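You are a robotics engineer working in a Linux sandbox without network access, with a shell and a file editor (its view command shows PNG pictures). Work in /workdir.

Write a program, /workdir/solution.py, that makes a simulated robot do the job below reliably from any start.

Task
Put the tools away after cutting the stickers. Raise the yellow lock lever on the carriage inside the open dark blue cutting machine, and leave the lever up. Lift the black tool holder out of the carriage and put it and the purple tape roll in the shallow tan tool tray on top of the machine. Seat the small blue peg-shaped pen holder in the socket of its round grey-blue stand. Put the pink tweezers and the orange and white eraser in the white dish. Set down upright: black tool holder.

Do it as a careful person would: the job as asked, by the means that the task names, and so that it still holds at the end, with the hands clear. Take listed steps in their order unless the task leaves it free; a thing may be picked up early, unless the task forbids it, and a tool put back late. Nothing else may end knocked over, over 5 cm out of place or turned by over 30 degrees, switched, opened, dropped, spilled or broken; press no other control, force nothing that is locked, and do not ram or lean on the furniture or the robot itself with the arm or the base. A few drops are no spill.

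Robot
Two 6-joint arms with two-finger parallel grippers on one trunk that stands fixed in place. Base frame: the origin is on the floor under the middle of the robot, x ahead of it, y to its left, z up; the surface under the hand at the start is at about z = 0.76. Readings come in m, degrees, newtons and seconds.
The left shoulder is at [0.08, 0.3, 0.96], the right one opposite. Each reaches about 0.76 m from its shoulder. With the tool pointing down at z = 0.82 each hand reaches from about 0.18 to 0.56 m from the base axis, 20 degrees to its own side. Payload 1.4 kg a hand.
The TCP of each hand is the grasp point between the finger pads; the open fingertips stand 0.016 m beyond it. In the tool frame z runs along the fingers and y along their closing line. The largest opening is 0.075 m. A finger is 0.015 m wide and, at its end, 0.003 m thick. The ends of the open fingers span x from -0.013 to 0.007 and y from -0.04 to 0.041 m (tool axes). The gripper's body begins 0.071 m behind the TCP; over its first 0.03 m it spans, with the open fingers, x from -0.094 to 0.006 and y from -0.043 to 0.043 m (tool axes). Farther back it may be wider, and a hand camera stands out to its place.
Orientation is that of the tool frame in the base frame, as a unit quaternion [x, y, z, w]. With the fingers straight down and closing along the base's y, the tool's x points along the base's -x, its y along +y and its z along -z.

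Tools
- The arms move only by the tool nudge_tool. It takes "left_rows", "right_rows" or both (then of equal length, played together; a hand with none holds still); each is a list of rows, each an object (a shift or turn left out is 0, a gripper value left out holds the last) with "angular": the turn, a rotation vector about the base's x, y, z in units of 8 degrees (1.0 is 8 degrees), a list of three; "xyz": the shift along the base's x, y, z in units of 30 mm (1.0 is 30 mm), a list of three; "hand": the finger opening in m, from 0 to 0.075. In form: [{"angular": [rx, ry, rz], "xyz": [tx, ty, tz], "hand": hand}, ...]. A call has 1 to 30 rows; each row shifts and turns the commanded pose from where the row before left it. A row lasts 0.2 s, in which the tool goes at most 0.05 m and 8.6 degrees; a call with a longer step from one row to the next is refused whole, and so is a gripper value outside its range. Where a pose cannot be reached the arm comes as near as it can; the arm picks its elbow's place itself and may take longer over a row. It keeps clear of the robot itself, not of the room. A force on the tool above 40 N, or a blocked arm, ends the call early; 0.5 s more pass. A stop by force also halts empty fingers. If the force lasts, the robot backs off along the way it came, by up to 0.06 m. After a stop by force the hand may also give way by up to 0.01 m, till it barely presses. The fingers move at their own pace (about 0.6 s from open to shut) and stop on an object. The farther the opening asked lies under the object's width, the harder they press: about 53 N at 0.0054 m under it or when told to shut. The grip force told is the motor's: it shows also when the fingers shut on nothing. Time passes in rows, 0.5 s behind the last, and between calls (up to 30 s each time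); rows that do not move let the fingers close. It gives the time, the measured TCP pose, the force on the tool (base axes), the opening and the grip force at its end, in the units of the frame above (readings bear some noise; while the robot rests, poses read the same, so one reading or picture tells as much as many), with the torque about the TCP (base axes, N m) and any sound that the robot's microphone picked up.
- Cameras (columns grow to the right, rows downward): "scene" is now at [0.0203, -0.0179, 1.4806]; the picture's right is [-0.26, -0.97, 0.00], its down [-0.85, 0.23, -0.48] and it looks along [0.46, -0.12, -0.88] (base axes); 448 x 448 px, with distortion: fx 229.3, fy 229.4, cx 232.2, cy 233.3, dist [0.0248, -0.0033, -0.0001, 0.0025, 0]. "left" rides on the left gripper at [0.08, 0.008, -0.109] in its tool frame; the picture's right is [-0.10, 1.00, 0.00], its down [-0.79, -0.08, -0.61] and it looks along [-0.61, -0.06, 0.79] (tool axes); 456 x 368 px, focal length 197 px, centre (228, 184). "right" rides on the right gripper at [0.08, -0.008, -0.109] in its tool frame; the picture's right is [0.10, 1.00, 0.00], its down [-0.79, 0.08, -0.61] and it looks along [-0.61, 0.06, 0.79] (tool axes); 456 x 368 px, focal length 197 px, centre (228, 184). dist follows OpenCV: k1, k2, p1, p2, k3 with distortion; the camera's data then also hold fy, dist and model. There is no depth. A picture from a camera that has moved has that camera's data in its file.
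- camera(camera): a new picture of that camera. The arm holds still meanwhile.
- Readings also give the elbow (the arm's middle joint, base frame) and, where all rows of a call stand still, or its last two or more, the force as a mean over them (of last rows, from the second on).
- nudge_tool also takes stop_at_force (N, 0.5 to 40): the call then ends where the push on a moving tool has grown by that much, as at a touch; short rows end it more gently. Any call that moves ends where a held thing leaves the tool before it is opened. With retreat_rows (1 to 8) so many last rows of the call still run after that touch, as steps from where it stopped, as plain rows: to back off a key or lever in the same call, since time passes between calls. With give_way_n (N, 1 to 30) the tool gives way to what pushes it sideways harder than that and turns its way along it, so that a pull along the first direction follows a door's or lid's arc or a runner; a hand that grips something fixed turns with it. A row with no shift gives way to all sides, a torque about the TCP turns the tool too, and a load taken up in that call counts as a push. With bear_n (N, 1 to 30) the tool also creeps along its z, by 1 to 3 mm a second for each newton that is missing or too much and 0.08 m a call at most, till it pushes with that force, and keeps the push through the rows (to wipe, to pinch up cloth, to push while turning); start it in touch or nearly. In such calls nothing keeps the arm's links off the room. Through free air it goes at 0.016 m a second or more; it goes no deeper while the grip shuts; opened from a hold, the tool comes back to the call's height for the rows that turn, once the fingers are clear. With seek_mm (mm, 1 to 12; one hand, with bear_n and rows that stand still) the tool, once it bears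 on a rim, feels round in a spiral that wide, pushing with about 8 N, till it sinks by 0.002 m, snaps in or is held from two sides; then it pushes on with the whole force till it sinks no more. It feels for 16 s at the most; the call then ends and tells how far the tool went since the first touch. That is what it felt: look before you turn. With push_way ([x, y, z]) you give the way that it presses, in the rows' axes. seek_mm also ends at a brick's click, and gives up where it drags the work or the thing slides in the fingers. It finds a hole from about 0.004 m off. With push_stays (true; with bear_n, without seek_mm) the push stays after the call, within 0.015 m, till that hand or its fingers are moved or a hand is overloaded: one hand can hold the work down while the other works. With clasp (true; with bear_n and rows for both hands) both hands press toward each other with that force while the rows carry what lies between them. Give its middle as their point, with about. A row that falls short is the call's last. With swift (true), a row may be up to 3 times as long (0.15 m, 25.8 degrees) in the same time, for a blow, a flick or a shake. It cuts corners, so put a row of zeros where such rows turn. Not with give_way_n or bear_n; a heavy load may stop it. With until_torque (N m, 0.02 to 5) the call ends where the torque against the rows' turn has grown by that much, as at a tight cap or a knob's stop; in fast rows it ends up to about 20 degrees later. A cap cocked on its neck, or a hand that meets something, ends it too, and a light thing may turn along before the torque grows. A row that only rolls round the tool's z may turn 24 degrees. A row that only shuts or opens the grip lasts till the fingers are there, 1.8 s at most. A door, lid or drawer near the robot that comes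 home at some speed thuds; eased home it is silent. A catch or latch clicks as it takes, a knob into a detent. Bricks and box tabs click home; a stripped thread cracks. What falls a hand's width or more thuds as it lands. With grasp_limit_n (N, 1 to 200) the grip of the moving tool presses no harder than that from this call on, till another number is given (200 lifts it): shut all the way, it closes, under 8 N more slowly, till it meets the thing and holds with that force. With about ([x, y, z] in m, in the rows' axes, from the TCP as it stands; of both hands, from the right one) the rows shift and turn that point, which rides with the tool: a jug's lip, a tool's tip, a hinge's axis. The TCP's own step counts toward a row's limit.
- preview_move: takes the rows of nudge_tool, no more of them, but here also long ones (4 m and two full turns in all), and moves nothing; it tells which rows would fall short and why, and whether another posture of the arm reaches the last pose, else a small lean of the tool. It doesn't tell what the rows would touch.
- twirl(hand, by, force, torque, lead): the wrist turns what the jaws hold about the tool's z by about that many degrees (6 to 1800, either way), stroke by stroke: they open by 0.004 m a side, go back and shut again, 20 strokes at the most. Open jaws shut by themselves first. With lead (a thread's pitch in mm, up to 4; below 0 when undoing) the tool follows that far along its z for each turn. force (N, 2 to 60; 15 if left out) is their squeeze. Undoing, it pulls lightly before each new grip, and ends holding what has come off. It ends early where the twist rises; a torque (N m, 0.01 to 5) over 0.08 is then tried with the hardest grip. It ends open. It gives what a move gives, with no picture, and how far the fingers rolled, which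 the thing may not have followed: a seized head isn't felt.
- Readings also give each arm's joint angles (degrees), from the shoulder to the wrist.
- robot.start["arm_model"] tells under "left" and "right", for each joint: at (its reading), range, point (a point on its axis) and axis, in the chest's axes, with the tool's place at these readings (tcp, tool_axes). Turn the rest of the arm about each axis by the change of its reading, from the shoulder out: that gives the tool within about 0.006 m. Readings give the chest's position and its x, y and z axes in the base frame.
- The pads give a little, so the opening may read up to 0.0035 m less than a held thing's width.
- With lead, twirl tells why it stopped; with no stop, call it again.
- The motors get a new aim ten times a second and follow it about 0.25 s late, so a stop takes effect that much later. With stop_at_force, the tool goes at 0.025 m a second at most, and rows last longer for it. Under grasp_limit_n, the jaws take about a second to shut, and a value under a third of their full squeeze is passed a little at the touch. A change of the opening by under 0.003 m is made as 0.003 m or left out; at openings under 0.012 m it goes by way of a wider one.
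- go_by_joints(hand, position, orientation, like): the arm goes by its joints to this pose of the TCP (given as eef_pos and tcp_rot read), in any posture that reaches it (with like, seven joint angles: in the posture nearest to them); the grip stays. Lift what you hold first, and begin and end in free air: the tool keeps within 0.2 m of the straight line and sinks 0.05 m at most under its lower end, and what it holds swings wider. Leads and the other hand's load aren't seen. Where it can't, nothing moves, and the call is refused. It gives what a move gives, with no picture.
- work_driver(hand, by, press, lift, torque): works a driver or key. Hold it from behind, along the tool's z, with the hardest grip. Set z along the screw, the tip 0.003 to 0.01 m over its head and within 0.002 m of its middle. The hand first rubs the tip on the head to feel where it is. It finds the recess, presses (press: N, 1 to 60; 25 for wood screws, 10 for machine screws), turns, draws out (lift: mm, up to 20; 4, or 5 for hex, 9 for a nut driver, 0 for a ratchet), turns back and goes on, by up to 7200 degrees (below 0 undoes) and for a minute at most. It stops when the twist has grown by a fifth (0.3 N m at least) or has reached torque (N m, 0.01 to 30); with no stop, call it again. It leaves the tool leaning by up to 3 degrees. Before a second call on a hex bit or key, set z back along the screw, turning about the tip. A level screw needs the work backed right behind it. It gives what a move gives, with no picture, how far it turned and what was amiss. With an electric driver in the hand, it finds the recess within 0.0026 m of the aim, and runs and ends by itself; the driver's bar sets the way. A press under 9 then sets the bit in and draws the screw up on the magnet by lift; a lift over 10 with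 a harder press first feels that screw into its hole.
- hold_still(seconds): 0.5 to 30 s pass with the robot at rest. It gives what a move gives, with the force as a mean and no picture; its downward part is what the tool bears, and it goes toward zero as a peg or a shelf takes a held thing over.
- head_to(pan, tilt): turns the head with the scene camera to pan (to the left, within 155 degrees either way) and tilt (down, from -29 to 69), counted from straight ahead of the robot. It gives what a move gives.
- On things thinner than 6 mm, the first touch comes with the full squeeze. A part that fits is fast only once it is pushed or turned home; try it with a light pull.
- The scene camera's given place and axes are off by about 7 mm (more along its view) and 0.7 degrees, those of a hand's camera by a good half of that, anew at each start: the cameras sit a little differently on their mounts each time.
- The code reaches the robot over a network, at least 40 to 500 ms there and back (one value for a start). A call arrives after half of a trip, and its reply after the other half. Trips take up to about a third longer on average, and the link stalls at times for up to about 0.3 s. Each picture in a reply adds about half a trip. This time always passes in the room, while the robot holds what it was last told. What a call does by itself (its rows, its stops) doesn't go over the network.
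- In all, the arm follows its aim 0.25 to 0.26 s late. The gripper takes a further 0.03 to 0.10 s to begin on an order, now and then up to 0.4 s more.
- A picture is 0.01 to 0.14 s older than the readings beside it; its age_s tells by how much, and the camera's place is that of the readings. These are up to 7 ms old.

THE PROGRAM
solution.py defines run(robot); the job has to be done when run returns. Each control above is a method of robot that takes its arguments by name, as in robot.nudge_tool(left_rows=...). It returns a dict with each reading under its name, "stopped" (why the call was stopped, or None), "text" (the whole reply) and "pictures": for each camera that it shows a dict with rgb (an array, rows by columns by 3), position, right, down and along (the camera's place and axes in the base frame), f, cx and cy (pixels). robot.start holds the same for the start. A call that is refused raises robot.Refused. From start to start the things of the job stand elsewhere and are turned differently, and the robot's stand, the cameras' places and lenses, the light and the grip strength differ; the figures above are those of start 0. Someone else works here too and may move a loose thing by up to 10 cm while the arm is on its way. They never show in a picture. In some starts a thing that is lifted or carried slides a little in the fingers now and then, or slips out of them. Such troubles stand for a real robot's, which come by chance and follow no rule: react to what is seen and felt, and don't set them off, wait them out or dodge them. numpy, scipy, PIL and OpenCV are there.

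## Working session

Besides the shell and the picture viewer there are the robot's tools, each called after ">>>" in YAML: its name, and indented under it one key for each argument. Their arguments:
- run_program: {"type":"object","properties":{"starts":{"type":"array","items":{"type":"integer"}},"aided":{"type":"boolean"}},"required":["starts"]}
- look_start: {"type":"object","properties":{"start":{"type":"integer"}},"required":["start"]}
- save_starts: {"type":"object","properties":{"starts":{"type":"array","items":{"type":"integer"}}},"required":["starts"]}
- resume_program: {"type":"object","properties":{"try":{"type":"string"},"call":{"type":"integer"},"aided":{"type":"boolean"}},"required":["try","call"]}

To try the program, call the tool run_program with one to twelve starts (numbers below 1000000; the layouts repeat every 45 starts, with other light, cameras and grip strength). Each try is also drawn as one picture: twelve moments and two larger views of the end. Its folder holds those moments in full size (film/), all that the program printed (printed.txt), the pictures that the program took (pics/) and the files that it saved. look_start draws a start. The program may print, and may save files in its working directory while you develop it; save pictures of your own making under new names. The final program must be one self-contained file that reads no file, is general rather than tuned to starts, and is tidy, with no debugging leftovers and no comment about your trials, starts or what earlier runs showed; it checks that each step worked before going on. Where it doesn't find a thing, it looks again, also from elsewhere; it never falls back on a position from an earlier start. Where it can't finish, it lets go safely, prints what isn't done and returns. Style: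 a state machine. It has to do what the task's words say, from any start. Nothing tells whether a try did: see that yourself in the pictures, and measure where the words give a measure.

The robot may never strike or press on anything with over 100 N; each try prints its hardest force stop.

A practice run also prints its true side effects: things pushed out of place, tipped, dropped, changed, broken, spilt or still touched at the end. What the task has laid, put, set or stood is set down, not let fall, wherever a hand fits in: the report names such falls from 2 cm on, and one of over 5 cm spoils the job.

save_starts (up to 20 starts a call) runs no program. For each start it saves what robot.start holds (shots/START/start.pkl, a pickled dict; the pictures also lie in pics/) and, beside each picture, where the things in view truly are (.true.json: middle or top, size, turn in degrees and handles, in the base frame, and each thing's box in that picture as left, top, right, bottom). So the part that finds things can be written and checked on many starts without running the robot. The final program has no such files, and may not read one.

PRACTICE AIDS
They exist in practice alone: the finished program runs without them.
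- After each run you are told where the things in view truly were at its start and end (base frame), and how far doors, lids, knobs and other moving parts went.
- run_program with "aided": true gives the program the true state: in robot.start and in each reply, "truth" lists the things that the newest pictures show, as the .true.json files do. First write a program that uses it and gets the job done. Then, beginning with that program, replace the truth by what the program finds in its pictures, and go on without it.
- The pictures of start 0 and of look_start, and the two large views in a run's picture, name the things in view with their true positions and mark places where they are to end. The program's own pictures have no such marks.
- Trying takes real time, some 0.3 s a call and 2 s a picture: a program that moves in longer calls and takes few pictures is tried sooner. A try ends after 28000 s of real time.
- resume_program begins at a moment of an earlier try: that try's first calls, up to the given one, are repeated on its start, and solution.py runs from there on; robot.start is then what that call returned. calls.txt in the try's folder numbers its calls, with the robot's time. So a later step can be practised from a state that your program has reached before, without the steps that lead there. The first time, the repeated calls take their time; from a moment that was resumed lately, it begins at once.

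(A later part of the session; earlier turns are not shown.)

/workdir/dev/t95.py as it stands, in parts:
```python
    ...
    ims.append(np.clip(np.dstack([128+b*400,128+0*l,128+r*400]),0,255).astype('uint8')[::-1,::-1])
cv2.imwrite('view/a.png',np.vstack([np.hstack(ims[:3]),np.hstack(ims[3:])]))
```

>>> run_program:
  starts: [192,193,194,195,196,197,198,199,200,201,202,203]
  aided: false

```text
start 192: the program ran to its end; ended at 666 s after 276 calls; force stops 0; side effects: none; picture: runs/043_start192/film.png
truly, at the start (base frame, m): washi tape middle [0.553, 0.5, 0.767], turned -46.0 degrees; plotter tool tray top [0.803, 0.15, 0.886], turned -90.0 degrees; holder lock lever middle [0.728, 0.046, 0.84], turned to 0.0 degrees (shut 0.0, open 75.0); contour holder middle [0.729, 0.06, 0.829], turned -90.0 degrees; pen holder middle [0.416, 0.201, 0.785], turned -162.0 degrees; holder stand top [0.49, 0.15, 0.764], turned -90.0 degrees; craft tweezers middle [0.457, -0.084, 0.761], turned 103.0 degrees; sorting dish middle [0.49, -0.385, 0.781], turned 164.0 degrees; eraser middle [0.468, -0.243, 0.766], turned -47.0 degrees; holder stand middle [0.49, 0.15, 0.775], turned -90.0 degrees; tweezer leg middle [0.459, -0.092, 0.765], turned to -0.0 degrees (shut 0.0, open 3.0); plotter front cover middle [0.596, 0.05, 0.783], turned to 119.6 degrees (shut 0.0, open 120.0); notebook cover middle [0.762, -0.408, 0.772], turned to -0.0 degrees (shut 0.0, open 180.0); flowered notebook middle [0.762, -0.408, 0.765], turned -104.0 degrees; start key middle [0.771, -0.09, 0.91], slid to -0.0 (shut 0.0, open 0.002); plotter carriage middle [0.751, 0.059, 0.837], slid to 0.09 (shut -0.052, open 0.252)
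truly, at the end (base frame, m): washi tape middle [0.797, 0.122, 0.893], turned -36.0 degrees; plotter tool tray top [0.803, 0.15, 0.886], turned -90.0 degrees; holder lock lever middle [0.738, 0.032, 0.84], turned to 74.9 degrees (shut 0.0, open 75.0); contour holder middle [0.787, 0.221, 0.911], turned -87.0 degrees; pen holder middle [0.492, 0.149, 0.789], turned -172.0 degrees; holder stand top [0.491, 0.149, 0.764], turned -89.0 degrees; craft tweezers middle [0.48, -0.413, 0.795], turned 31.0 degrees; sorting dish middle [0.49, -0.385, 0.781], turned 164.0 degrees; eraser middle [0.484, -0.375, 0.777], turned 29.0 degrees; tweezer leg middle [0.473, -0.414, 0.8], turned to -0.0 degrees (shut 0.0, open 3.0)
truly, parts that move: holder lock lever turns from 0 (shut) to 75 (open) degrees: 0 at the start, 0 to 74.9 on the way, 74.9 at the end; tweezer leg turns from 0 (shut) to 3 (open) degrees: -0 at the start, -0 to 1.2 on the way, -0 at the end; plotter front cover turns from 0 (shut) to 120 (open) degrees: 119.6 at the start, 119.6 to 119.6 on the way, 119.6 at the end; notebook cover turns from 0 (shut) to 180 (open) degrees: -0 at the start, -0 to -0 on the way, -0 at the end; start key slides from 0 (shut) to 2 (open) mm: -0 at the start, -0 to -0 on the way, -0 at the end; plotter carriage slides from -52 (shut) to 252 (open) mm: 90 at the start, 90 to 90.9 on the way, 90.6 at the end; plotter control panel turns from 12 (shut) to 62 (open) degrees: 12 at the start, 12 to 12 on the way, 12 at the end; power key slides from 0 (shut) to 2 (open) mm: -0 at the start, -0 to -0 on the way, -0 at the end
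Setback: the lock lever is not yet at its stop

start 193: the program ran to its end; ended at 373 s after 199 calls; force stops 0; side effects: none; picture: runs/043_start193/film.png
truly, at the start (base frame, m): washi tape middle [0.424, 0.402, 0.767], turned -107.0 degrees; plotter tool tray top [0.753, 0.1, 0.886], turned -90.0 degrees; holder lock lever middle [0.678, -0.004, 0.84], turned to 0.0 degrees (shut 0.0, open 75.0); contour holder middle [0.679, 0.01, 0.829], turned -90.0 degrees; pen holder middle [0.519, 0.323, 0.785], turned 24.0 degrees; holder stand top [0.44, 0.1, 0.764], turned -90.0 degrees; craft tweezers middle [0.374, -0.13, 0.761], turned -135.0 degrees; sorting dish middle [0.508, -0.298, 0.781], turned 109.0 degrees; eraser middle [0.379, -0.224, 0.766], turned -77.0 degrees; tweezer leg middle [0.379, -0.125, 0.765], turned to -0.0 degrees (shut 0.0, open 3.0); holder stand middle [0.44, 0.1, 0.775], turned -90.0 degrees; plotter front cover middle [0.546, 0.0, 0.783], turned to 119.6 degrees (shut 0.0, open 120.0); start key middle [0.721, -0.14, 0.91], slid to -0.0 (shut 0.0, open 0.002); notebook cover middle [0.712, -0.458, 0.772], turned to -0.0 degrees (shut 0.0, open 180.0); feed key middle [0.721, -0.098, 0.91], slid to -0.0 (shut 0.0, open 0.002); data lead connector middle [0.657, 0.564, 0.764], turned 117.0 degrees
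truly, at the end (base frame, m): washi tape middle [0.75, 0.07, 0.893], turned -126.0 degrees; plotter tool tray top [0.753, 0.1, 0.886], turned -90.0 degrees; holder lock lever middle [0.688, -0.019, 0.84], turned to 74.7 degrees (shut 0.0, open 75.0); contour holder middle [0.752, 0.169, 0.911], turned -90.0 degrees; pen holder middle [0.442, 0.099, 0.789], turned 34.0 degrees; holder stand top [0.441, 0.1, 0.764], turned -90.0 degrees; craft tweezers middle [0.479, -0.292, 0.794], turned -154.0 degrees; sorting dish middle [0.508, -0.298, 0.781], turned 109.0 degrees; eraser middle [0.515, -0.308, 0.777], turned -144.0 degrees
truly, parts that move: holder lock lever turns from 0 (shut) to 75 (open) degrees: 0 at the start, 0 to 75 on the way, 74.7 at the end; tweezer leg turns from 0 (shut) to 3 (open) degrees: -0 at the start, -0 to 0.2 on the way, -0 at the end; plotter front cover turns from 0 (shut) to 120 (open) degrees: 119.6 at the start, 119.6 to 119.6 on the way, 119.6 at the end; start key slides from 0 (shut) to 2 (open) mm: -0 at the start, -0 to -0 on the way, -0 at the end; notebook cover turns from 0 (shut) to 180 (open) degrees: -0 at the start, -0 to -0 on the way, -0 at the end; feed key slides from 0 (shut) to 2 (open) mm: -0 at the start, -0 to -0 on the way, -0 at the end; plotter control panel turns from 12 (shut) to 62 (open) degrees: 12 at the start, 12 to 12 on the way, 12 at the end; home key slides from 0 (shut) to 2 (open) mm: -0 at the start, -0 to -0 on the way, -0 at the end

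start 194: the program ran to its end; ended at 448 s after 216 calls; force stops 0; side effects: none; picture: runs/043_start194/film.png
truly, at the start (base frame, m): washi tape middle [0.629, 0.372, 0.767], turned -125.0 degrees; plotter tool tray top [0.753, 0.1, 0.886], turned -90.0 degrees; holder lock lever middle [0.678, -0.004, 0.84], turned to 0.0 degrees (shut 0.0, open 75.0); contour holder middle [0.679, 0.01, 0.829], turned -90.0 degrees; pen holder middle [0.364, 0.292, 0.785], turned 90.0 degrees; holder stand top [0.44, 0.1, 0.764], turned -90.0 degrees; craft tweezers middle [0.374, -0.096, 0.761], turned -117.0 degrees; sorting dish middle [0.546, -0.387, 0.781], turned 178.0 degrees; eraser middle [0.446, -0.222, 0.766], turned 149.0 degrees; tweezer leg middle [0.378, -0.089, 0.765], turned to -0.0 degrees (shut 0.0, open 3.0); plotter front cover middle [0.546, 0.0, 0.783], turned to 119.6 degrees (shut 0.0, open 120.0); data lead connector middle [0.657, 0.564, 0.764], turned 117.0 degrees; start key middle [0.721, -0.14, 0.91], slid to -0.0 (shut 0.0, open 0.002); notebook cover middle [0.712, -0.458, 0.772], turned to -0.0 degrees (shut 0.0, open 180.0); feed key middle [0.721, -0.098, 0.91], slid to -0.0 (shut 0.0, open 0.002); plotter control panel middle [0.753, -0.126, 0.911], turned to 12.0 degrees (shut 12.0, open 62.0)
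truly, at the end (base frame, m): washi tape middle [0.75, 0.07, 0.893], turned -120.0 degrees; plotter tool tray top [0.753, 0.1, 0.886], turned -90.0 degrees; holder lock lever middle [0.688, -0.018, 0.84], turned to 75.0 degrees (shut 0.0, open 75.0); contour holder middle [0.751, 0.169, 0.911], turned -78.0 degrees; pen holder middle [0.438, 0.1, 0.789], turned 33.0 degrees; holder stand top [0.437, 0.1, 0.764], turned -89.0 degrees; craft tweezers middle [0.516, -0.377, 0.794], turned -165.0 degrees; sorting dish middle [0.546, -0.387, 0.781], turned 178.0 degrees; eraser middle [0.551, -0.399, 0.778], turned -152.0 degrees; tweezer leg middle [0.525, -0.376, 0.795], turned to -0.0 degrees (shut 0.0, open 3.0)
truly, parts that move: holder lock lever turns from 0 (shut) to 75 (open) degrees: 0 at the start, 0 to 75 on the way, 75 at the end; tweezer leg turns from 0 (shut) to 3 (open) degrees: -0 at the start, -0 to 0.4 on the way, -0 at the end; plotter front cover turns from 0 (shut) to 120 (open) degrees: 119.6 at the start, 119.6 to 119.6 on the way, 119.6 at the end; start key slides from 0 (shut) to 2 (open) mm: -0 at the start, -0 to -0 on the way, -0 at the end; notebook cover turns from 0 (shut) to 180 (open) degrees: -0 at the start, -0 to -0 on the way, -0 at the end; feed key slides from 0 (shut) to 2 (open) mm: -0 at the start, -0 to -0 on the way, -0 at the end; plotter control panel turns from 12 (shut) to 62 (open) degrees: 12 at the start, 12 to 12 on the way, 12 at the end; home key slides from 0 (shut) to 2 (open) mm: -0 at the start, -0 to -0 on the way, -0 at the end
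Setback: someone has moved the pen holder

start 195: the program ran to its end; ended at 385 s after 198 calls; force stops 0; side effects: none; picture: runs/043_start195/film.png
truly, at the start (base frame, m): washi tape middle [0.418, 0.26, 0.767], turned -15.0 degrees; plotter tool tray top [0.753, 0.1, 0.886], turned -90.0 degrees; holder lock lever middle [0.678, -0.004, 0.84], turned to 0.0 degrees (shut 0.0, open 75.0); contour holder middle [0.679, 0.01, 0.829], turned -90.0 degrees; pen holder middle [0.419, 0.174, 0.785], turned -138.0 degrees; holder stand top [0.44, 0.1, 0.764], turned -90.0 degrees; craft tweezers middle [0.414, -0.245, 0.761], turned 180.0 degrees; sorting dish middle [0.524, -0.405, 0.781], turned 96.0 degrees; eraser middle [0.4, -0.374, 0.766], turned -32.0 degrees; tweezer leg middle [0.422, -0.245, 0.765], turned to -0.0 degrees (shut 0.0, open 3.0); holder stand middle [0.44, 0.1, 0.775], turned -90.0 degrees; plotter front cover middle [0.546, 0.0, 0.783], turned to 119.6 degrees (shut 0.0, open 120.0); start key middle [0.721, -0.14, 0.91], slid to -0.0 (shut 0.0, open 0.002); notebook cover middle [0.712, -0.458, 0.772], turned to -0.0 degrees (shut 0.0, open 180.0); feed key middle [0.721, -0.098, 0.91], slid to -0.0 (shut 0.0, open 0.002); data lead connector middle [0.657, 0.564, 0.764], turned 117.0 degrees
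truly, at the end (base frame, m): washi tape middle [0.75, 0.07, 0.893], turned -42.0 degrees; plotter tool tray top [0.753, 0.1, 0.886], turned -90.0 degrees; holder lock lever middle [0.688, -0.018, 0.84], turned to 75.0 degrees (shut 0.0, open 75.0); contour holder middle [0.754, 0.169, 0.911], turned -101.0 degrees; pen holder middle [0.443, 0.098, 0.789], turned -138.0 degrees; holder stand top [0.442, 0.098, 0.764], turned -87.0 degrees; craft tweezers middle [0.491, -0.401, 0.793], turned -163.0 degrees; sorting dish middle [0.524, -0.405, 0.781], turned 95.0 degrees; eraser middle [0.533, -0.416, 0.778], turned 29.0 degrees; tweezer leg middle [0.499, -0.398, 0.794], turned to -0.0 degrees (shut 0.0, open 3.0)
truly, parts that move: holder lock lever turns from 0 (shut) to 75 (open) degrees: 0 at the start, 0 to 75 on the way, 75 at the end; tweezer leg turns from 0 (shut) to 3 (open) degrees: -0 at the start, -0 to 2 on the way, -0 at the end; plotter front cover turns from 0 (shut) to 120 (open) degrees: 119.6 at the start, 119.6 to 119.6 on the way, 119.6 at the end; start key slides from 0 (shut) to 2 (open) mm: -0 at the start, -0 to -0 on the way, -0 at the end; notebook cover turns from 0 (shut) to 180 (open) degrees: -0 at the start, -0 to -0 on the way, -0 at the end; feed key slides from 0 (shut) to 2 (open) mm: -0 at the start, -0 to -0 on the way, -0 at the end; plotter control panel turns from 12 (shut) to 62 (open) degrees: 12 at the start, 12 to 12 on the way, 12 at the end; home key slides from 0 (shut) to 2 (open) mm: -0 at the start, -0 to -0 on the way, -0 at the end

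start 196: the program ran to its end; ended at 575 s after 236 calls; force stops 0; side effects: none; picture: runs/043_start196/film.png
truly, at the start (base frame, m): washi tape middle [0.524, 0.27, 0.767], turned 84.0 degrees; plotter tool tray top [0.703, 0.05, 0.886], turned -90.0 degrees; holder lock lever middle [0.628, -0.054, 0.84], turned to 0.0 degrees (shut 0.0, open 75.0); contour holder middle [0.629, -0.04, 0.829], turned -90.0 degrees; pen holder middle [0.294, 0.217, 0.785], turned -7.0 degrees; holder stand top [0.39, 0.05, 0.764], turned -90.0 degrees; craft tweezers middle [0.328, -0.159, 0.761], turned -64.0 degrees; sorting dish middle [0.49, -0.402, 0.781], turned -4.0 degrees; eraser middle [0.273, -0.416, 0.766], turned 88.0 degrees; tweezer leg middle [0.324, -0.153, 0.765], turned to -0.0 degrees (shut 0.0, open 3.0); holder stand middle [0.39, 0.05, 0.775], turned -90.0 degrees; plotter front cover middle [0.496, -0.05, 0.783], turned to 119.6 degrees (shut 0.0, open 120.0); data lead connector middle [0.607, 0.514, 0.764], turned 117.0 degrees; data lead middle [0.685, 0.419, 0.763]; plotter control panel middle [0.703, -0.176, 0.911], turned to 12.0 degrees (shut 12.0, open 62.0); notebook cover middle [0.662, -0.508, 0.772], turned to -0.0 degrees (shut 0.0, open 180.0)
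truly, at the end (base frame, m): washi tape middle [0.699, 0.019, 0.893], turned 94.0 degrees; plotter tool tray top [0.703, 0.05, 0.886], turned -90.0 degrees; holder lock lever middle [0.638, -0.069, 0.84], turned to 75.0 degrees (shut 0.0, open 75.0); contour holder middle [0.703, 0.118, 0.911], turned -87.0 degrees; pen holder middle [0.391, 0.05, 0.789], turned 122.0 degrees; holder stand top [0.39, 0.05, 0.764], turned -89.0 degrees; sorting dish middle [0.49, -0.402, 0.781], turned -4.0 degrees; eraser middle [0.498, -0.415, 0.778], turned -149.0 degrees; tweezer leg middle [0.459, -0.407, 0.798], turned to -0.0 degrees (shut 0.0, open 3.0)
truly, parts that move: holder lock lever turns from 0 (shut) to 75 (open) degrees: 0 at the start, 0 to 75 on the way, 75 at the end; tweezer leg turns from 0 (shut) to 3 (open) degrees: -0 at the start, -0 to -0 on the way, -0 at the end; plotter front cover turns from 0 (shut) to 120 (open) degrees: 119.6 at the start, 119.6 to 119.6 on the way, 119.6 at the end; plotter control panel turns from 12 (shut) to 62 (open) degrees: 12 at the start, 12 to 12 on the way, 12 at the end; notebook cover turns from 0 (shut) to 180 (open) degrees: -0 at the start, -0 to -0 on the way, -0 at the end; plotter carriage slides from -52 (shut) to 252 (open) mm: 90 at the start, 90 to 91.1 on the way, 91.1 at the end; power key slides from 0 (shut) to 2 (open) mm: -0 at the start, -0 to -0 on the way, -0 at the end; home key slides from 0 (shut) to 2 (open) mm: -0 at the start, -0 to -0 on the way, -0 at the end

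start 197: the program ran to its end; ended at 397 s after 194 calls; force stops 0; side effects: none; picture: runs/043_start197/film.png
truly, at the start (base frame, m): washi tape middle [0.286, 0.305, 0.767], turned -145.0 degrees; plotter tool tray top [0.653, 0.1, 0.886], turned -90.0 degrees; holder lock lever middle [0.578, -0.004, 0.84], turned to 0.0 degrees (shut 0.0, open 75.0); contour holder middle [0.579, 0.01, 0.829], turned -90.0 degrees; pen holder middle [0.382, 0.339, 0.785], turned -173.0 degrees; holder stand top [0.34, 0.1, 0.764], turned -90.0 degrees; craft tweezers middle [0.344, -0.096, 0.761], turned -103.0 degrees; sorting dish middle [0.397, -0.311, 0.781], turned -178.0 degrees; eraser middle [0.289, -0.322, 0.766], turned -41.0 degrees; holder stand middle [0.34, 0.1, 0.775], turned -90.0 degrees; tweezer leg middle [0.346, -0.088, 0.765], turned to -0.0 degrees (shut 0.0, open 3.0); start key middle [0.621, -0.14, 0.91], slid to -0.0 (shut 0.0, open 0.002); notebook cover middle [0.612, -0.458, 0.772], turned to -0.0 degrees (shut 0.0, open 180.0); flowered notebook middle [0.612, -0.458, 0.765], turned -104.0 degrees; feed key middle [0.621, -0.098, 0.91], slid to -0.0 (shut 0.0, open 0.002); plotter control panel middle [0.653, -0.126, 0.911], turned to 12.0 degrees (shut 12.0, open 62.0)
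truly, at the end (base frame, m): washi tape middle [0.652, 0.073, 0.893], turned -106.0 degrees; plotter tool tray top [0.653, 0.1, 0.886], turned -90.0 degrees; holder lock lever middle [0.588, -0.018, 0.84], turned to 75.0 degrees (shut 0.0, open 75.0); contour holder middle [0.648, 0.171, 0.911], turned -127.0 degrees; pen holder middle [0.341, 0.099, 0.789], turned -153.0 degrees; holder stand top [0.341, 0.099, 0.764], turned -90.0 degrees; craft tweezers middle [0.364, -0.307, 0.794], turned -158.0 degrees; sorting dish middle [0.397, -0.311, 0.781], turned -178.0 degrees; eraser middle [0.405, -0.319, 0.777], turned 41.0 degrees; tweezer leg middle [0.372, -0.304, 0.795], turned to -0.0 degrees (shut 0.0, open 3.0)
truly, parts that move: holder lock lever turns from 0 (shut) to 75 (open) degrees: 0 at the start, 0 to 75 on the way, 75 at the end; tweezer leg turns from 0 (shut) to 3 (open) degrees: -0 at the start, -0 to 0.6 on the way, -0 at the end; start key slides from 0 (shut) to 2 (open) mm: -0 at the start, -0 to -0 on the way, -0 at the end; notebook cover turns from 0 (shut) to 180 (open) degrees: -0 at the start, -0 to -0 on the way, -0 at the end; feed key slides from 0 (shut) to 2 (open) mm: -0 at the start, -0 to -0 on the way, -0 at the end; plotter control panel turns from 12 (shut) to 62 (open) degrees: 12 at the start, 12 to 12 on the way, 12 at the end; plotter front cover turns from 0 (shut) to 120 (open) degrees: 119.6 at the start, 119.6 to 119.6 on the way, 119.6 at the end; power key slides from 0 (shut) to 2 (open) mm: -0 at the start, -0 to -0 on the way, -0 at the end

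start 198: the program ran to its end; ended at 476 s after 222 calls; force stops 0; side effects: none; picture: runs/043_start198/film.png
truly, at the start (base frame, m): washi tape middle [0.451, 0.355, 0.767], turned -14.0 degrees; plotter tool tray top [0.703, 0.05, 0.886], turned -90.0 degrees; holder lock lever middle [0.628, -0.054, 0.84], turned to 0.0 degrees (shut 0.0, open 75.0); contour holder middle [0.629, -0.04, 0.829], turned -90.0 degrees; pen holder middle [0.303, 0.14, 0.785], turned 81.0 degrees; holder stand top [0.39, 0.05, 0.764], turned -90.0 degrees; craft tweezers middle [0.337, -0.174, 0.761], turned -108.0 degrees; sorting dish middle [0.468, -0.358, 0.781], turned -93.0 degrees; eraser middle [0.291, -0.329, 0.766], turned 170.0 degrees; tweezer leg middle [0.339, -0.167, 0.765], turned to -0.0 degrees (shut 0.0, open 3.0); holder stand middle [0.39, 0.05, 0.775], turned -90.0 degrees; plotter front cover middle [0.496, -0.05, 0.783], turned to 119.6 degrees (shut 0.0, open 120.0); data lead connector middle [0.607, 0.514, 0.764], turned 117.0 degrees; data lead middle [0.685, 0.419, 0.763]; plotter control panel middle [0.703, -0.176, 0.911], turned to 12.0 degrees (shut 12.0, open 62.0); notebook cover middle [0.662, -0.508, 0.772], turned to -0.0 degrees (shut 0.0, open 180.0)
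truly, at the end (base frame, m): washi tape middle [0.701, 0.019, 0.893], turned -5.0 degrees; plotter tool tray top [0.703, 0.05, 0.886], turned -90.0 degrees; holder lock lever middle [0.638, -0.068, 0.84], turned to 74.9 degrees (shut 0.0, open 75.0); contour holder middle [0.698, 0.119, 0.911], turned -98.0 degrees; pen holder middle [0.389, 0.05, 0.789], turned 170.0 degrees; holder stand top [0.388, 0.05, 0.764], turned -87.0 degrees; craft tweezers middle [0.438, -0.358, 0.793], turned -150.0 degrees; sorting dish middle [0.468, -0.358, 0.781], turned -94.0 degrees; eraser middle [0.476, -0.367, 0.777], turned -137.0 degrees; tweezer leg middle [0.445, -0.354, 0.795], turned to -0.0 degrees (shut 0.0, open 3.0)
truly, parts that move: holder lock lever turns from 0 (shut) to 75 (open) degrees: 0 at the start, 0 to 75 on the way, 74.9 at the end; tweezer leg turns from 0 (shut) to 3 (open) degrees: -0 at the start, -0 to 0.4 on the way, -0 at the end; plotter front cover turns from 0 (shut) to 120 (open) degrees: 119.6 at the start, 119.6 to 119.6 on the way, 119.6 at the end; plotter control panel turns from 12 (shut) to 62 (open) degrees: 12 at the start, 12 to 12 on the way, 12 at the end; notebook cover turns from 0 (shut) to 180 (open) degrees: -0 at the start, -0 to -0 on the way, -0 at the end; plotter carriage slides from -52 (shut) to 252 (open) mm: 90 at the start, 90 to 90.7 on the way, 90.7 at the end; power key slides from 0 (shut) to 2 (open) mm: -0 at the start, -0 to -0 on the way, -0 at the end; home key slides from 0 (shut) to 2 (open) mm: -0 at the start, -0 to -0 on the way, -0 at the end
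Setback: someone has moved the pen holder

start 199: the program ran to its end; ended at 378 s after 205 calls; force stops 0; side effects: none; picture: runs/043_start199/film.png
truly, at the start (base frame, m): washi tape middle [0.608, 0.346, 0.767], turned 149.0 degrees; plotter tool tray top [0.753, 0.1, 0.886], turned -90.0 degrees; holder lock lever middle [0.678, -0.004, 0.84], turned to 0.0 degrees (shut 0.0, open 75.0); contour holder middle [0.679, 0.01, 0.829], turned -90.0 degrees; pen holder middle [0.423, 0.307, 0.785], turned -22.0 degrees; holder stand top [0.44, 0.1, 0.764], turned -90.0 degrees; craft tweezers middle [0.363, -0.071, 0.761], turned -31.0 degrees; sorting dish middle [0.512, -0.316, 0.781], turned -117.0 degrees; eraser middle [0.435, -0.422, 0.766], turned 173.0 degrees; tweezer leg middle [0.356, -0.067, 0.765], turned to -0.0 degrees (shut 0.0, open 3.0); plotter front cover middle [0.546, 0.0, 0.783], turned to 119.6 degrees (shut 0.0, open 120.0); data lead connector middle [0.657, 0.564, 0.764], turned 117.0 degrees; notebook cover middle [0.712, -0.458, 0.772], turned to -0.0 degrees (shut 0.0, open 180.0); feed key middle [0.721, -0.098, 0.91], slid to -0.0 (shut 0.0, open 0.002); plotter control panel middle [0.753, -0.126, 0.911], turned to 12.0 degrees (shut 12.0, open 62.0); holder stand middle [0.44, 0.1, 0.775], turned -90.0 degrees
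truly, at the end (base frame, m): washi tape middle [0.751, 0.071, 0.893], turned 159.0 degrees; plotter tool tray top [0.753, 0.1, 0.886], turned -90.0 degrees; holder lock lever middle [0.688, -0.018, 0.84], turned to 75.0 degrees (shut 0.0, open 75.0); contour holder middle [0.75, 0.169, 0.911], turned -99.0 degrees; pen holder middle [0.44, 0.1, 0.789], turned -13.0 degrees; holder stand top [0.44, 0.1, 0.764], turned -90.0 degrees; craft tweezers middle [0.501, -0.34, 0.795], turned 24.0 degrees; sorting dish middle [0.512, -0.316, 0.781], turned -117.0 degrees; eraser middle [0.504, -0.31, 0.777], turned -148.0 degrees; tweezer leg middle [0.493, -0.34, 0.796], turned to -0.0 degrees (shut 0.0, open 3.0)
truly, parts that move: holder lock lever turns from 0 (shut) to 75 (open) degrees: 0 at the start, 0 to 75 on the way, 75 at the end; tweezer leg turns from 0 (shut) to 3 (open) degrees: -0 at the start, -0 to 1.4 on the way, -0 at the end; plotter front cover turns from 0 (shut) to 120 (open) degrees: 119.6 at the start, 119.6 to 119.6 on the way, 119.6 at the end; notebook cover turns from 0 (shut) to 180 (open) degrees: -0 at the start, -0 to -0 on the way, -0 at the end; feed key slides from 0 (shut) to 2 (open) mm: -0 at the start, -0 to -0 on the way, -0 at the end; plotter control panel turns from 12 (shut) to 62 (open) degrees: 12 at the start, 12 to 12 on the way, 12 at the end; plotter carriage slides from -52 (shut) to 252 (open) mm: 90 at the start, 90 to 90.6 on the way, 90.6 at the end; home key slides from 0 (shut) to 2 (open) mm: -0 at the start, -0 to -0 on the way, -0 at the end

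start 200: the program ran to its end; ended at 414 s after 206 calls; force stops 0; side effects: none; picture: runs/043_start200/film.png
truly, at the start (base frame, m): washi tape middle [0.432, 0.42, 0.767], turned -72.0 degrees; plotter tool tray top [0.803, 0.15, 0.886], turned -90.0 degrees; holder lock lever middle [0.728, 0.046, 0.84], turned to 0.0 degrees (shut 0.0, open 75.0); contour holder middle [0.729, 0.06, 0.829], turned -90.0 degrees; pen holder middle [0.545, 0.306, 0.785], turned -159.0 degrees; holder stand top [0.49, 0.15, 0.764], turned -90.0 degrees; craft tweezers middle [0.417, -0.184, 0.761], turned 141.0 degrees; sorting dish middle [0.563, -0.393, 0.781], turned -64.0 degrees; eraser middle [0.434, -0.342, 0.766], turned -129.0 degrees; tweezer leg middle [0.423, -0.189, 0.765], turned to -0.0 degrees (shut 0.0, open 3.0); notebook cover middle [0.762, -0.408, 0.772], turned to -0.0 degrees (shut 0.0, open 180.0); flowered notebook middle [0.762, -0.408, 0.765], turned -104.0 degrees; data lead connector middle [0.707, 0.614, 0.764], turned 117.0 degrees; plotter front cover middle [0.596, 0.05, 0.783], turned to 119.6 degrees (shut 0.0, open 120.0); holder stand middle [0.49, 0.15, 0.775], turned -90.0 degrees
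truly, at the end (base frame, m): washi tape middle [0.797, 0.122, 0.893], turned -72.0 degrees; plotter tool tray top [0.803, 0.15, 0.886], turned -90.0 degrees; holder lock lever middle [0.738, 0.032, 0.84], turned to 74.8 degrees (shut 0.0, open 75.0); contour holder middle [0.789, 0.219, 0.911], turned -96.0 degrees; pen holder middle [0.49, 0.15, 0.789], turned -139.0 degrees; holder stand top [0.491, 0.15, 0.764], turned -89.0 degrees; craft tweezers middle [0.574, -0.367, 0.795], turned -153.0 degrees; sorting dish middle [0.563, -0.393, 0.781], turned -64.0 degrees; eraser middle [0.566, -0.406, 0.778], turned -150.0 degrees
truly, parts that move: holder lock lever turns from 0 (shut) to 75 (open) degrees: 0 at the start, 0 to 75 on the way, 74.8 at the end; tweezer leg turns from 0 (shut) to 3 (open) degrees: -0 at the start, -0 to 0.1 on the way, -0 at the end; notebook cover turns from 0 (shut) to 180 (open) degrees: -0 at the start, -0 to -0 on the way, -0 at the end; plotter front cover turns from 0 (shut) to 120 (open) degrees: 119.6 at the start, 119.6 to 119.6 on the way, 119.6 at the end; home key slides from 0 (shut) to 2 (open) mm: -0 at the start, -0 to -0 on the way, -0 at the end; start key slides from 0 (shut) to 2 (open) mm: -0 at the start, -0 to -0 on the way, -0 at the end; plotter carriage slides from -52 (shut) to 252 (open) mm: 90 at the start, 90 to 91 on the way, 90.6 at the end; plotter control panel turns from 12 (shut) to 62 (open) degrees: 12 at the start, 12 to 12 on the way, 12 at the end

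start 201: the program ran to its end; ended at 416 s after 214 calls; force stops 0; side effects: none; picture: runs/043_start201/film.png
truly, at the start (base frame, m): washi tape middle [0.514, 0.432, 0.767], turned 53.0 degrees; plotter tool tray top [0.653, 0.2, 0.886], turned -90.0 degrees; contour holder middle [0.579, 0.11, 0.829], turned -90.0 degrees; pen holder middle [0.252, 0.291, 0.785], turned -155.0 degrees; holder stand top [0.34, 0.2, 0.764], turned -90.0 degrees; craft tweezers middle [0.266, -0.228, 0.761], turned -13.0 degrees; sorting dish middle [0.407, -0.232, 0.781], turned 74.0 degrees; eraser middle [0.327, -0.372, 0.766], turned 49.0 degrees; tweezer leg middle [0.258, -0.226, 0.765], turned to -0.0 degrees (shut 0.0, open 3.0); notebook cover middle [0.612, -0.358, 0.772], turned to -0.0 degrees (shut 0.0, open 180.0); flowered notebook middle [0.612, -0.358, 0.765], turned -104.0 degrees; data lead connector middle [0.557, 0.664, 0.764], turned 117.0 degrees; home key middle [0.621, -0.082, 0.91], slid to -0.0 (shut 0.0, open 0.002); start key middle [0.621, -0.04, 0.91], slid to -0.0 (shut 0.0, open 0.002); data lead middle [0.635, 0.569, 0.763]; small parcel middle [0.57, -0.62, 0.78], turned -85.0 degrees
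truly, at the end (base frame, m): washi tape middle [0.651, 0.169, 0.893], turned 63.0 degrees; plotter tool tray top [0.653, 0.2, 0.886], turned -90.0 degrees; holder lock lever middle [0.588, 0.082, 0.84], turned to 75.0 degrees (shut 0.0, open 75.0); contour holder middle [0.653, 0.27, 0.911], turned -129.0 degrees; pen holder middle [0.339, 0.201, 0.789], turned -55.0 degrees; holder stand top [0.339, 0.201, 0.764], turned -90.0 degrees; craft tweezers middle [0.395, -0.202, 0.794], turned 80.0 degrees; sorting dish middle [0.407, -0.232, 0.781], turned 74.0 degrees; eraser middle [0.418, -0.235, 0.777], turned 74.0 degrees; small parcel middle [0.57, -0.62, 0.78], turned -85.0 degrees; tweezer leg middle [0.394, -0.211, 0.795], turned to -0.0 degrees (shut 0.0, open 3.0)
truly, parts that move: tweezer leg turns from 0 (shut) to 3 (open) degrees: -0 at the start, -0 to 0.1 on the way, -0 at the end; notebook cover turns from 0 (shut) to 180 (open) degrees: -0 at the start, -0 to -0 on the way, -0 at the end; home key slides from 0 (shut) to 2 (open) mm: -0 at the start, -0 to -0 on the way, -0 at the end; start key slides from 0 (shut) to 2 (open) mm: -0 at the start, -0 to -0 on the way, -0 at the end; plotter control panel turns from 12 (shut) to 62 (open) degrees: 12 at the start, 12 to 12 on the way, 12 at the end; feed key slides from 0 (shut) to 2 (open) mm: -0 at the start, -0 to -0 on the way, -0 at the end; plotter carriage slides from -52 (shut) to 252 (open) mm: 90 at the start, 90 to 90.3 on the way, 90.3 at the end; plotter front cover turns from 0 (shut) to 120 (open) degrees: 119.6 at the start, 119.6 to 119.6 on the way, 119.6 at the end
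Setback: someone has moved the eraser

start 202: the program ran to its end; ended at 427 s after 210 calls; force stops 0; side effects: none; picture: runs/043_start202/film.png
truly, at the start (base frame, m): washi tape middle [0.418, 0.355, 0.767], turned -103.0 degrees; plotter tool tray top [0.803, 0.15, 0.886], turned -90.0 degrees; holder lock lever middle [0.728, 0.046, 0.84], turned to 0.0 degrees (shut 0.0, open 75.0); contour holder middle [0.729, 0.06, 0.829], turned -90.0 degrees; pen holder middle [0.487, 0.399, 0.785], turned 151.0 degrees; holder stand top [0.49, 0.15, 0.764], turned -90.0 degrees; craft tweezers middle [0.452, -0.093, 0.761], turned -21.0 degrees; sorting dish middle [0.457, -0.222, 0.781], turned 21.0 degrees; eraser middle [0.451, -0.344, 0.766], turned 175.0 degrees; holder stand middle [0.49, 0.15, 0.775], turned -90.0 degrees; tweezer leg middle [0.445, -0.09, 0.765], turned to -0.0 degrees (shut 0.0, open 3.0); plotter front cover middle [0.596, 0.05, 0.783], turned to 119.6 degrees (shut 0.0, open 120.0); notebook cover middle [0.762, -0.408, 0.772], turned to -0.0 degrees (shut 0.0, open 180.0); flowered notebook middle [0.762, -0.408, 0.765], turned -104.0 degrees; plotter carriage middle [0.751, 0.059, 0.837], slid to 0.09 (shut -0.052, open 0.252)
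truly, at the end (base frame, m): washi tape middle [0.798, 0.122, 0.893], turned -95.0 degrees; plotter tool tray top [0.803, 0.15, 0.886], turned -90.0 degrees; holder lock lever middle [0.738, 0.03, 0.84], turned to 74.5 degrees (shut 0.0, open 75.0); contour holder middle [0.791, 0.22, 0.911], turned -98.0 degrees; pen holder middle [0.492, 0.149, 0.789], turned 150.0 degrees; holder stand top [0.492, 0.149, 0.764], turned -89.0 degrees; craft tweezers middle [0.449, -0.25, 0.795], turned 31.0 degrees; sorting dish middle [0.457, -0.222, 0.781], turned 21.0 degrees; eraser middle [0.449, -0.213, 0.778], turned -150.0 degrees
truly, parts that move: holder lock lever turns from 0 (shut) to 75 (open) degrees: 0 at the start, 0 to 75 on the way, 74.5 at the end; tweezer leg turns from 0 (shut) to 3 (open) degrees: -0 at the start, -0 to 0.8 on the way, -0 at the end; plotter front cover turns from 0 (shut) to 120 (open) degrees: 119.6 at the start, 119.6 to 119.6 on the way, 119.6 at the end; notebook cover turns from 0 (shut) to 180 (open) degrees: -0 at the start, -0 to -0 on the way, -0 at the end; plotter carriage slides from -52 (shut) to 252 (open) mm: 90 at the start, 89.9 to 92.2 on the way, 92.1 at the end; home key slides from 0 (shut) to 2 (open) mm: -0 at the start, -0 to -0 on the way, -0 at the end; feed key slides from 0 (shut) to 2 (open) mm: -0 at the start, -0 to -0 on the way, -0 at the end; start key slides from 0 (shut) to 2 (open) mm: -0 at the start, -0 to -0 on the way, -0 at the end

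start 203: the program ran to its end; ended at 456 s after 200 calls; force stops 0; side effects: none; picture: runs/043_start203/film.png
truly, at the start (base frame, m): washi tape middle [0.495, 0.249, 0.767], turned -162.0 degrees; plotter tool tray top [0.703, 0.05, 0.886], turned -90.0 degrees; holder lock lever middle [0.628, -0.054, 0.84], turned to 0.0 degrees (shut 0.0, open 75.0); contour holder middle [0.629, -0.04, 0.829], turned -90.0 degrees; pen holder middle [0.299, 0.172, 0.772], turned -68.0 degrees; holder stand top [0.39, 0.05, 0.764], turned -90.0 degrees; craft tweezers middle [0.34, -0.079, 0.761], turned -73.0 degrees; sorting dish middle [0.449, -0.406, 0.781], turned 179.0 degrees; eraser middle [0.335, -0.357, 0.766], turned 52.0 degrees; tweezer leg middle [0.337, -0.072, 0.765], turned to -0.0 degrees (shut 0.0, open 3.0); holder stand middle [0.39, 0.05, 0.775], turned -90.0 degrees; plotter front cover middle [0.496, -0.05, 0.783], turned to 119.6 degrees (shut 0.0, open 120.0); feed key middle [0.671, -0.148, 0.91], slid to -0.0 (shut 0.0, open 0.002); data lead connector middle [0.607, 0.514, 0.764], turned 117.0 degrees; plotter control panel middle [0.703, -0.176, 0.911], turned to 12.0 degrees (shut 12.0, open 62.0); data lead middle [0.685, 0.419, 0.763]
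truly, at the end (base frame, m): washi tape middle [0.698, 0.015, 0.893], turned -151.0 degrees; plotter tool tray top [0.703, 0.05, 0.886], turned -90.0 degrees; holder lock lever middle [0.638, -0.068, 0.84], turned to 74.9 degrees (shut 0.0, open 75.0); contour holder middle [0.7, 0.118, 0.911], turned -90.0 degrees; pen holder middle [0.387, 0.049, 0.789], turned -36.0 degrees; holder stand top [0.386, 0.05, 0.764], turned -88.0 degrees; craft tweezers middle [0.416, -0.402, 0.793], turned -162.0 degrees; sorting dish middle [0.449, -0.406, 0.781], turned 179.0 degrees; eraser middle [0.46, -0.417, 0.778], turned 40.0 degrees; tweezer leg middle [0.425, -0.4, 0.795], turned to -0.0 degrees (shut 0.0, open 3.0)
truly, parts that move: holder lock lever turns from 0 (shut) to 75 (open) degrees: 0 at the start, 0 to 75 on the way, 74.9 at the end; tweezer leg turns from 0 (shut) to 3 (open) degrees: -0 at the start, -0 to 0.9 on the way, -0 at the end; plotter front cover turns from 0 (shut) to 120 (open) degrees: 119.6 at the start, 119.6 to 119.6 on the way, 119.6 at the end; feed key slides from 0 (shut) to 2 (open) mm: -0 at the start, -0 to -0 on the way, -0 at the end; plotter control panel turns from 12 (shut) to 62 (open) degrees: 12 at the start, 12 to 12 on the way, 12 at the end; notebook cover turns from 0 (shut) to 180 (open) degrees: -0 at the start, -0 to -0 on the way, -0 at the end; plotter carriage slides from -52 (shut) to 252 (open) mm: 90 at the start, 89.9 to 90.3 on the way, 89.9 at the end; home key slides from 0 (shut) to 2 (open) mm: -0 at the start, -0 to -0 on the way, -0 at the end
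```

```bash
cd /workdir && cat > dev/ends.py <<'E'
import cv2,numpy as np,glob,sys
ims=[]
for r in sorted(glob.glob(f'runs/{sys.argv[1]}_start*')):
    hand=sorted(f for f in glob.glob(r+'/pics/*.png') if 'scene' not in f)[-1]
    a=cv2.imread(hand)[::-1,::-1][150:368,90:366]; a=cv2.resize((255*(a/255.)**.75).astype('uint8'),(228,180))
    b=cv2.imread(sorted(glob.glob(r+'/film/*.png'))[-1]); h,w=b.shape[:2]
    b=cv2.resize((255*(b[int(.22*h):int(.62*h),int(.25*w):int(.78*w)]/255.)**.7).astype('uint8'),(238,180),interpolation=cv2.INTER_CUBIC)
    im=np.hstack([b,a]); cv2.putText(im,r.split('start')[1],(3,14),0,.5,(0,255,255)); ims.append(im)
while len(ims)%3: ims.append(ims[0]*0)
cv2.imwrite('view/a.png',np.vstack([np.hstack(ims[i:i+3]) for i in range(0,len(ims),3)]))
E
python dev/ends.py 043; md5sum solution.py runs/043_start203/solution.py
```

```text
1dc916272c2d602cde51b75ce2ec0f9d  solution.py
1dc916272c2d602cde51b75ce2ec0f9d  runs/043_start203/solution.py
```

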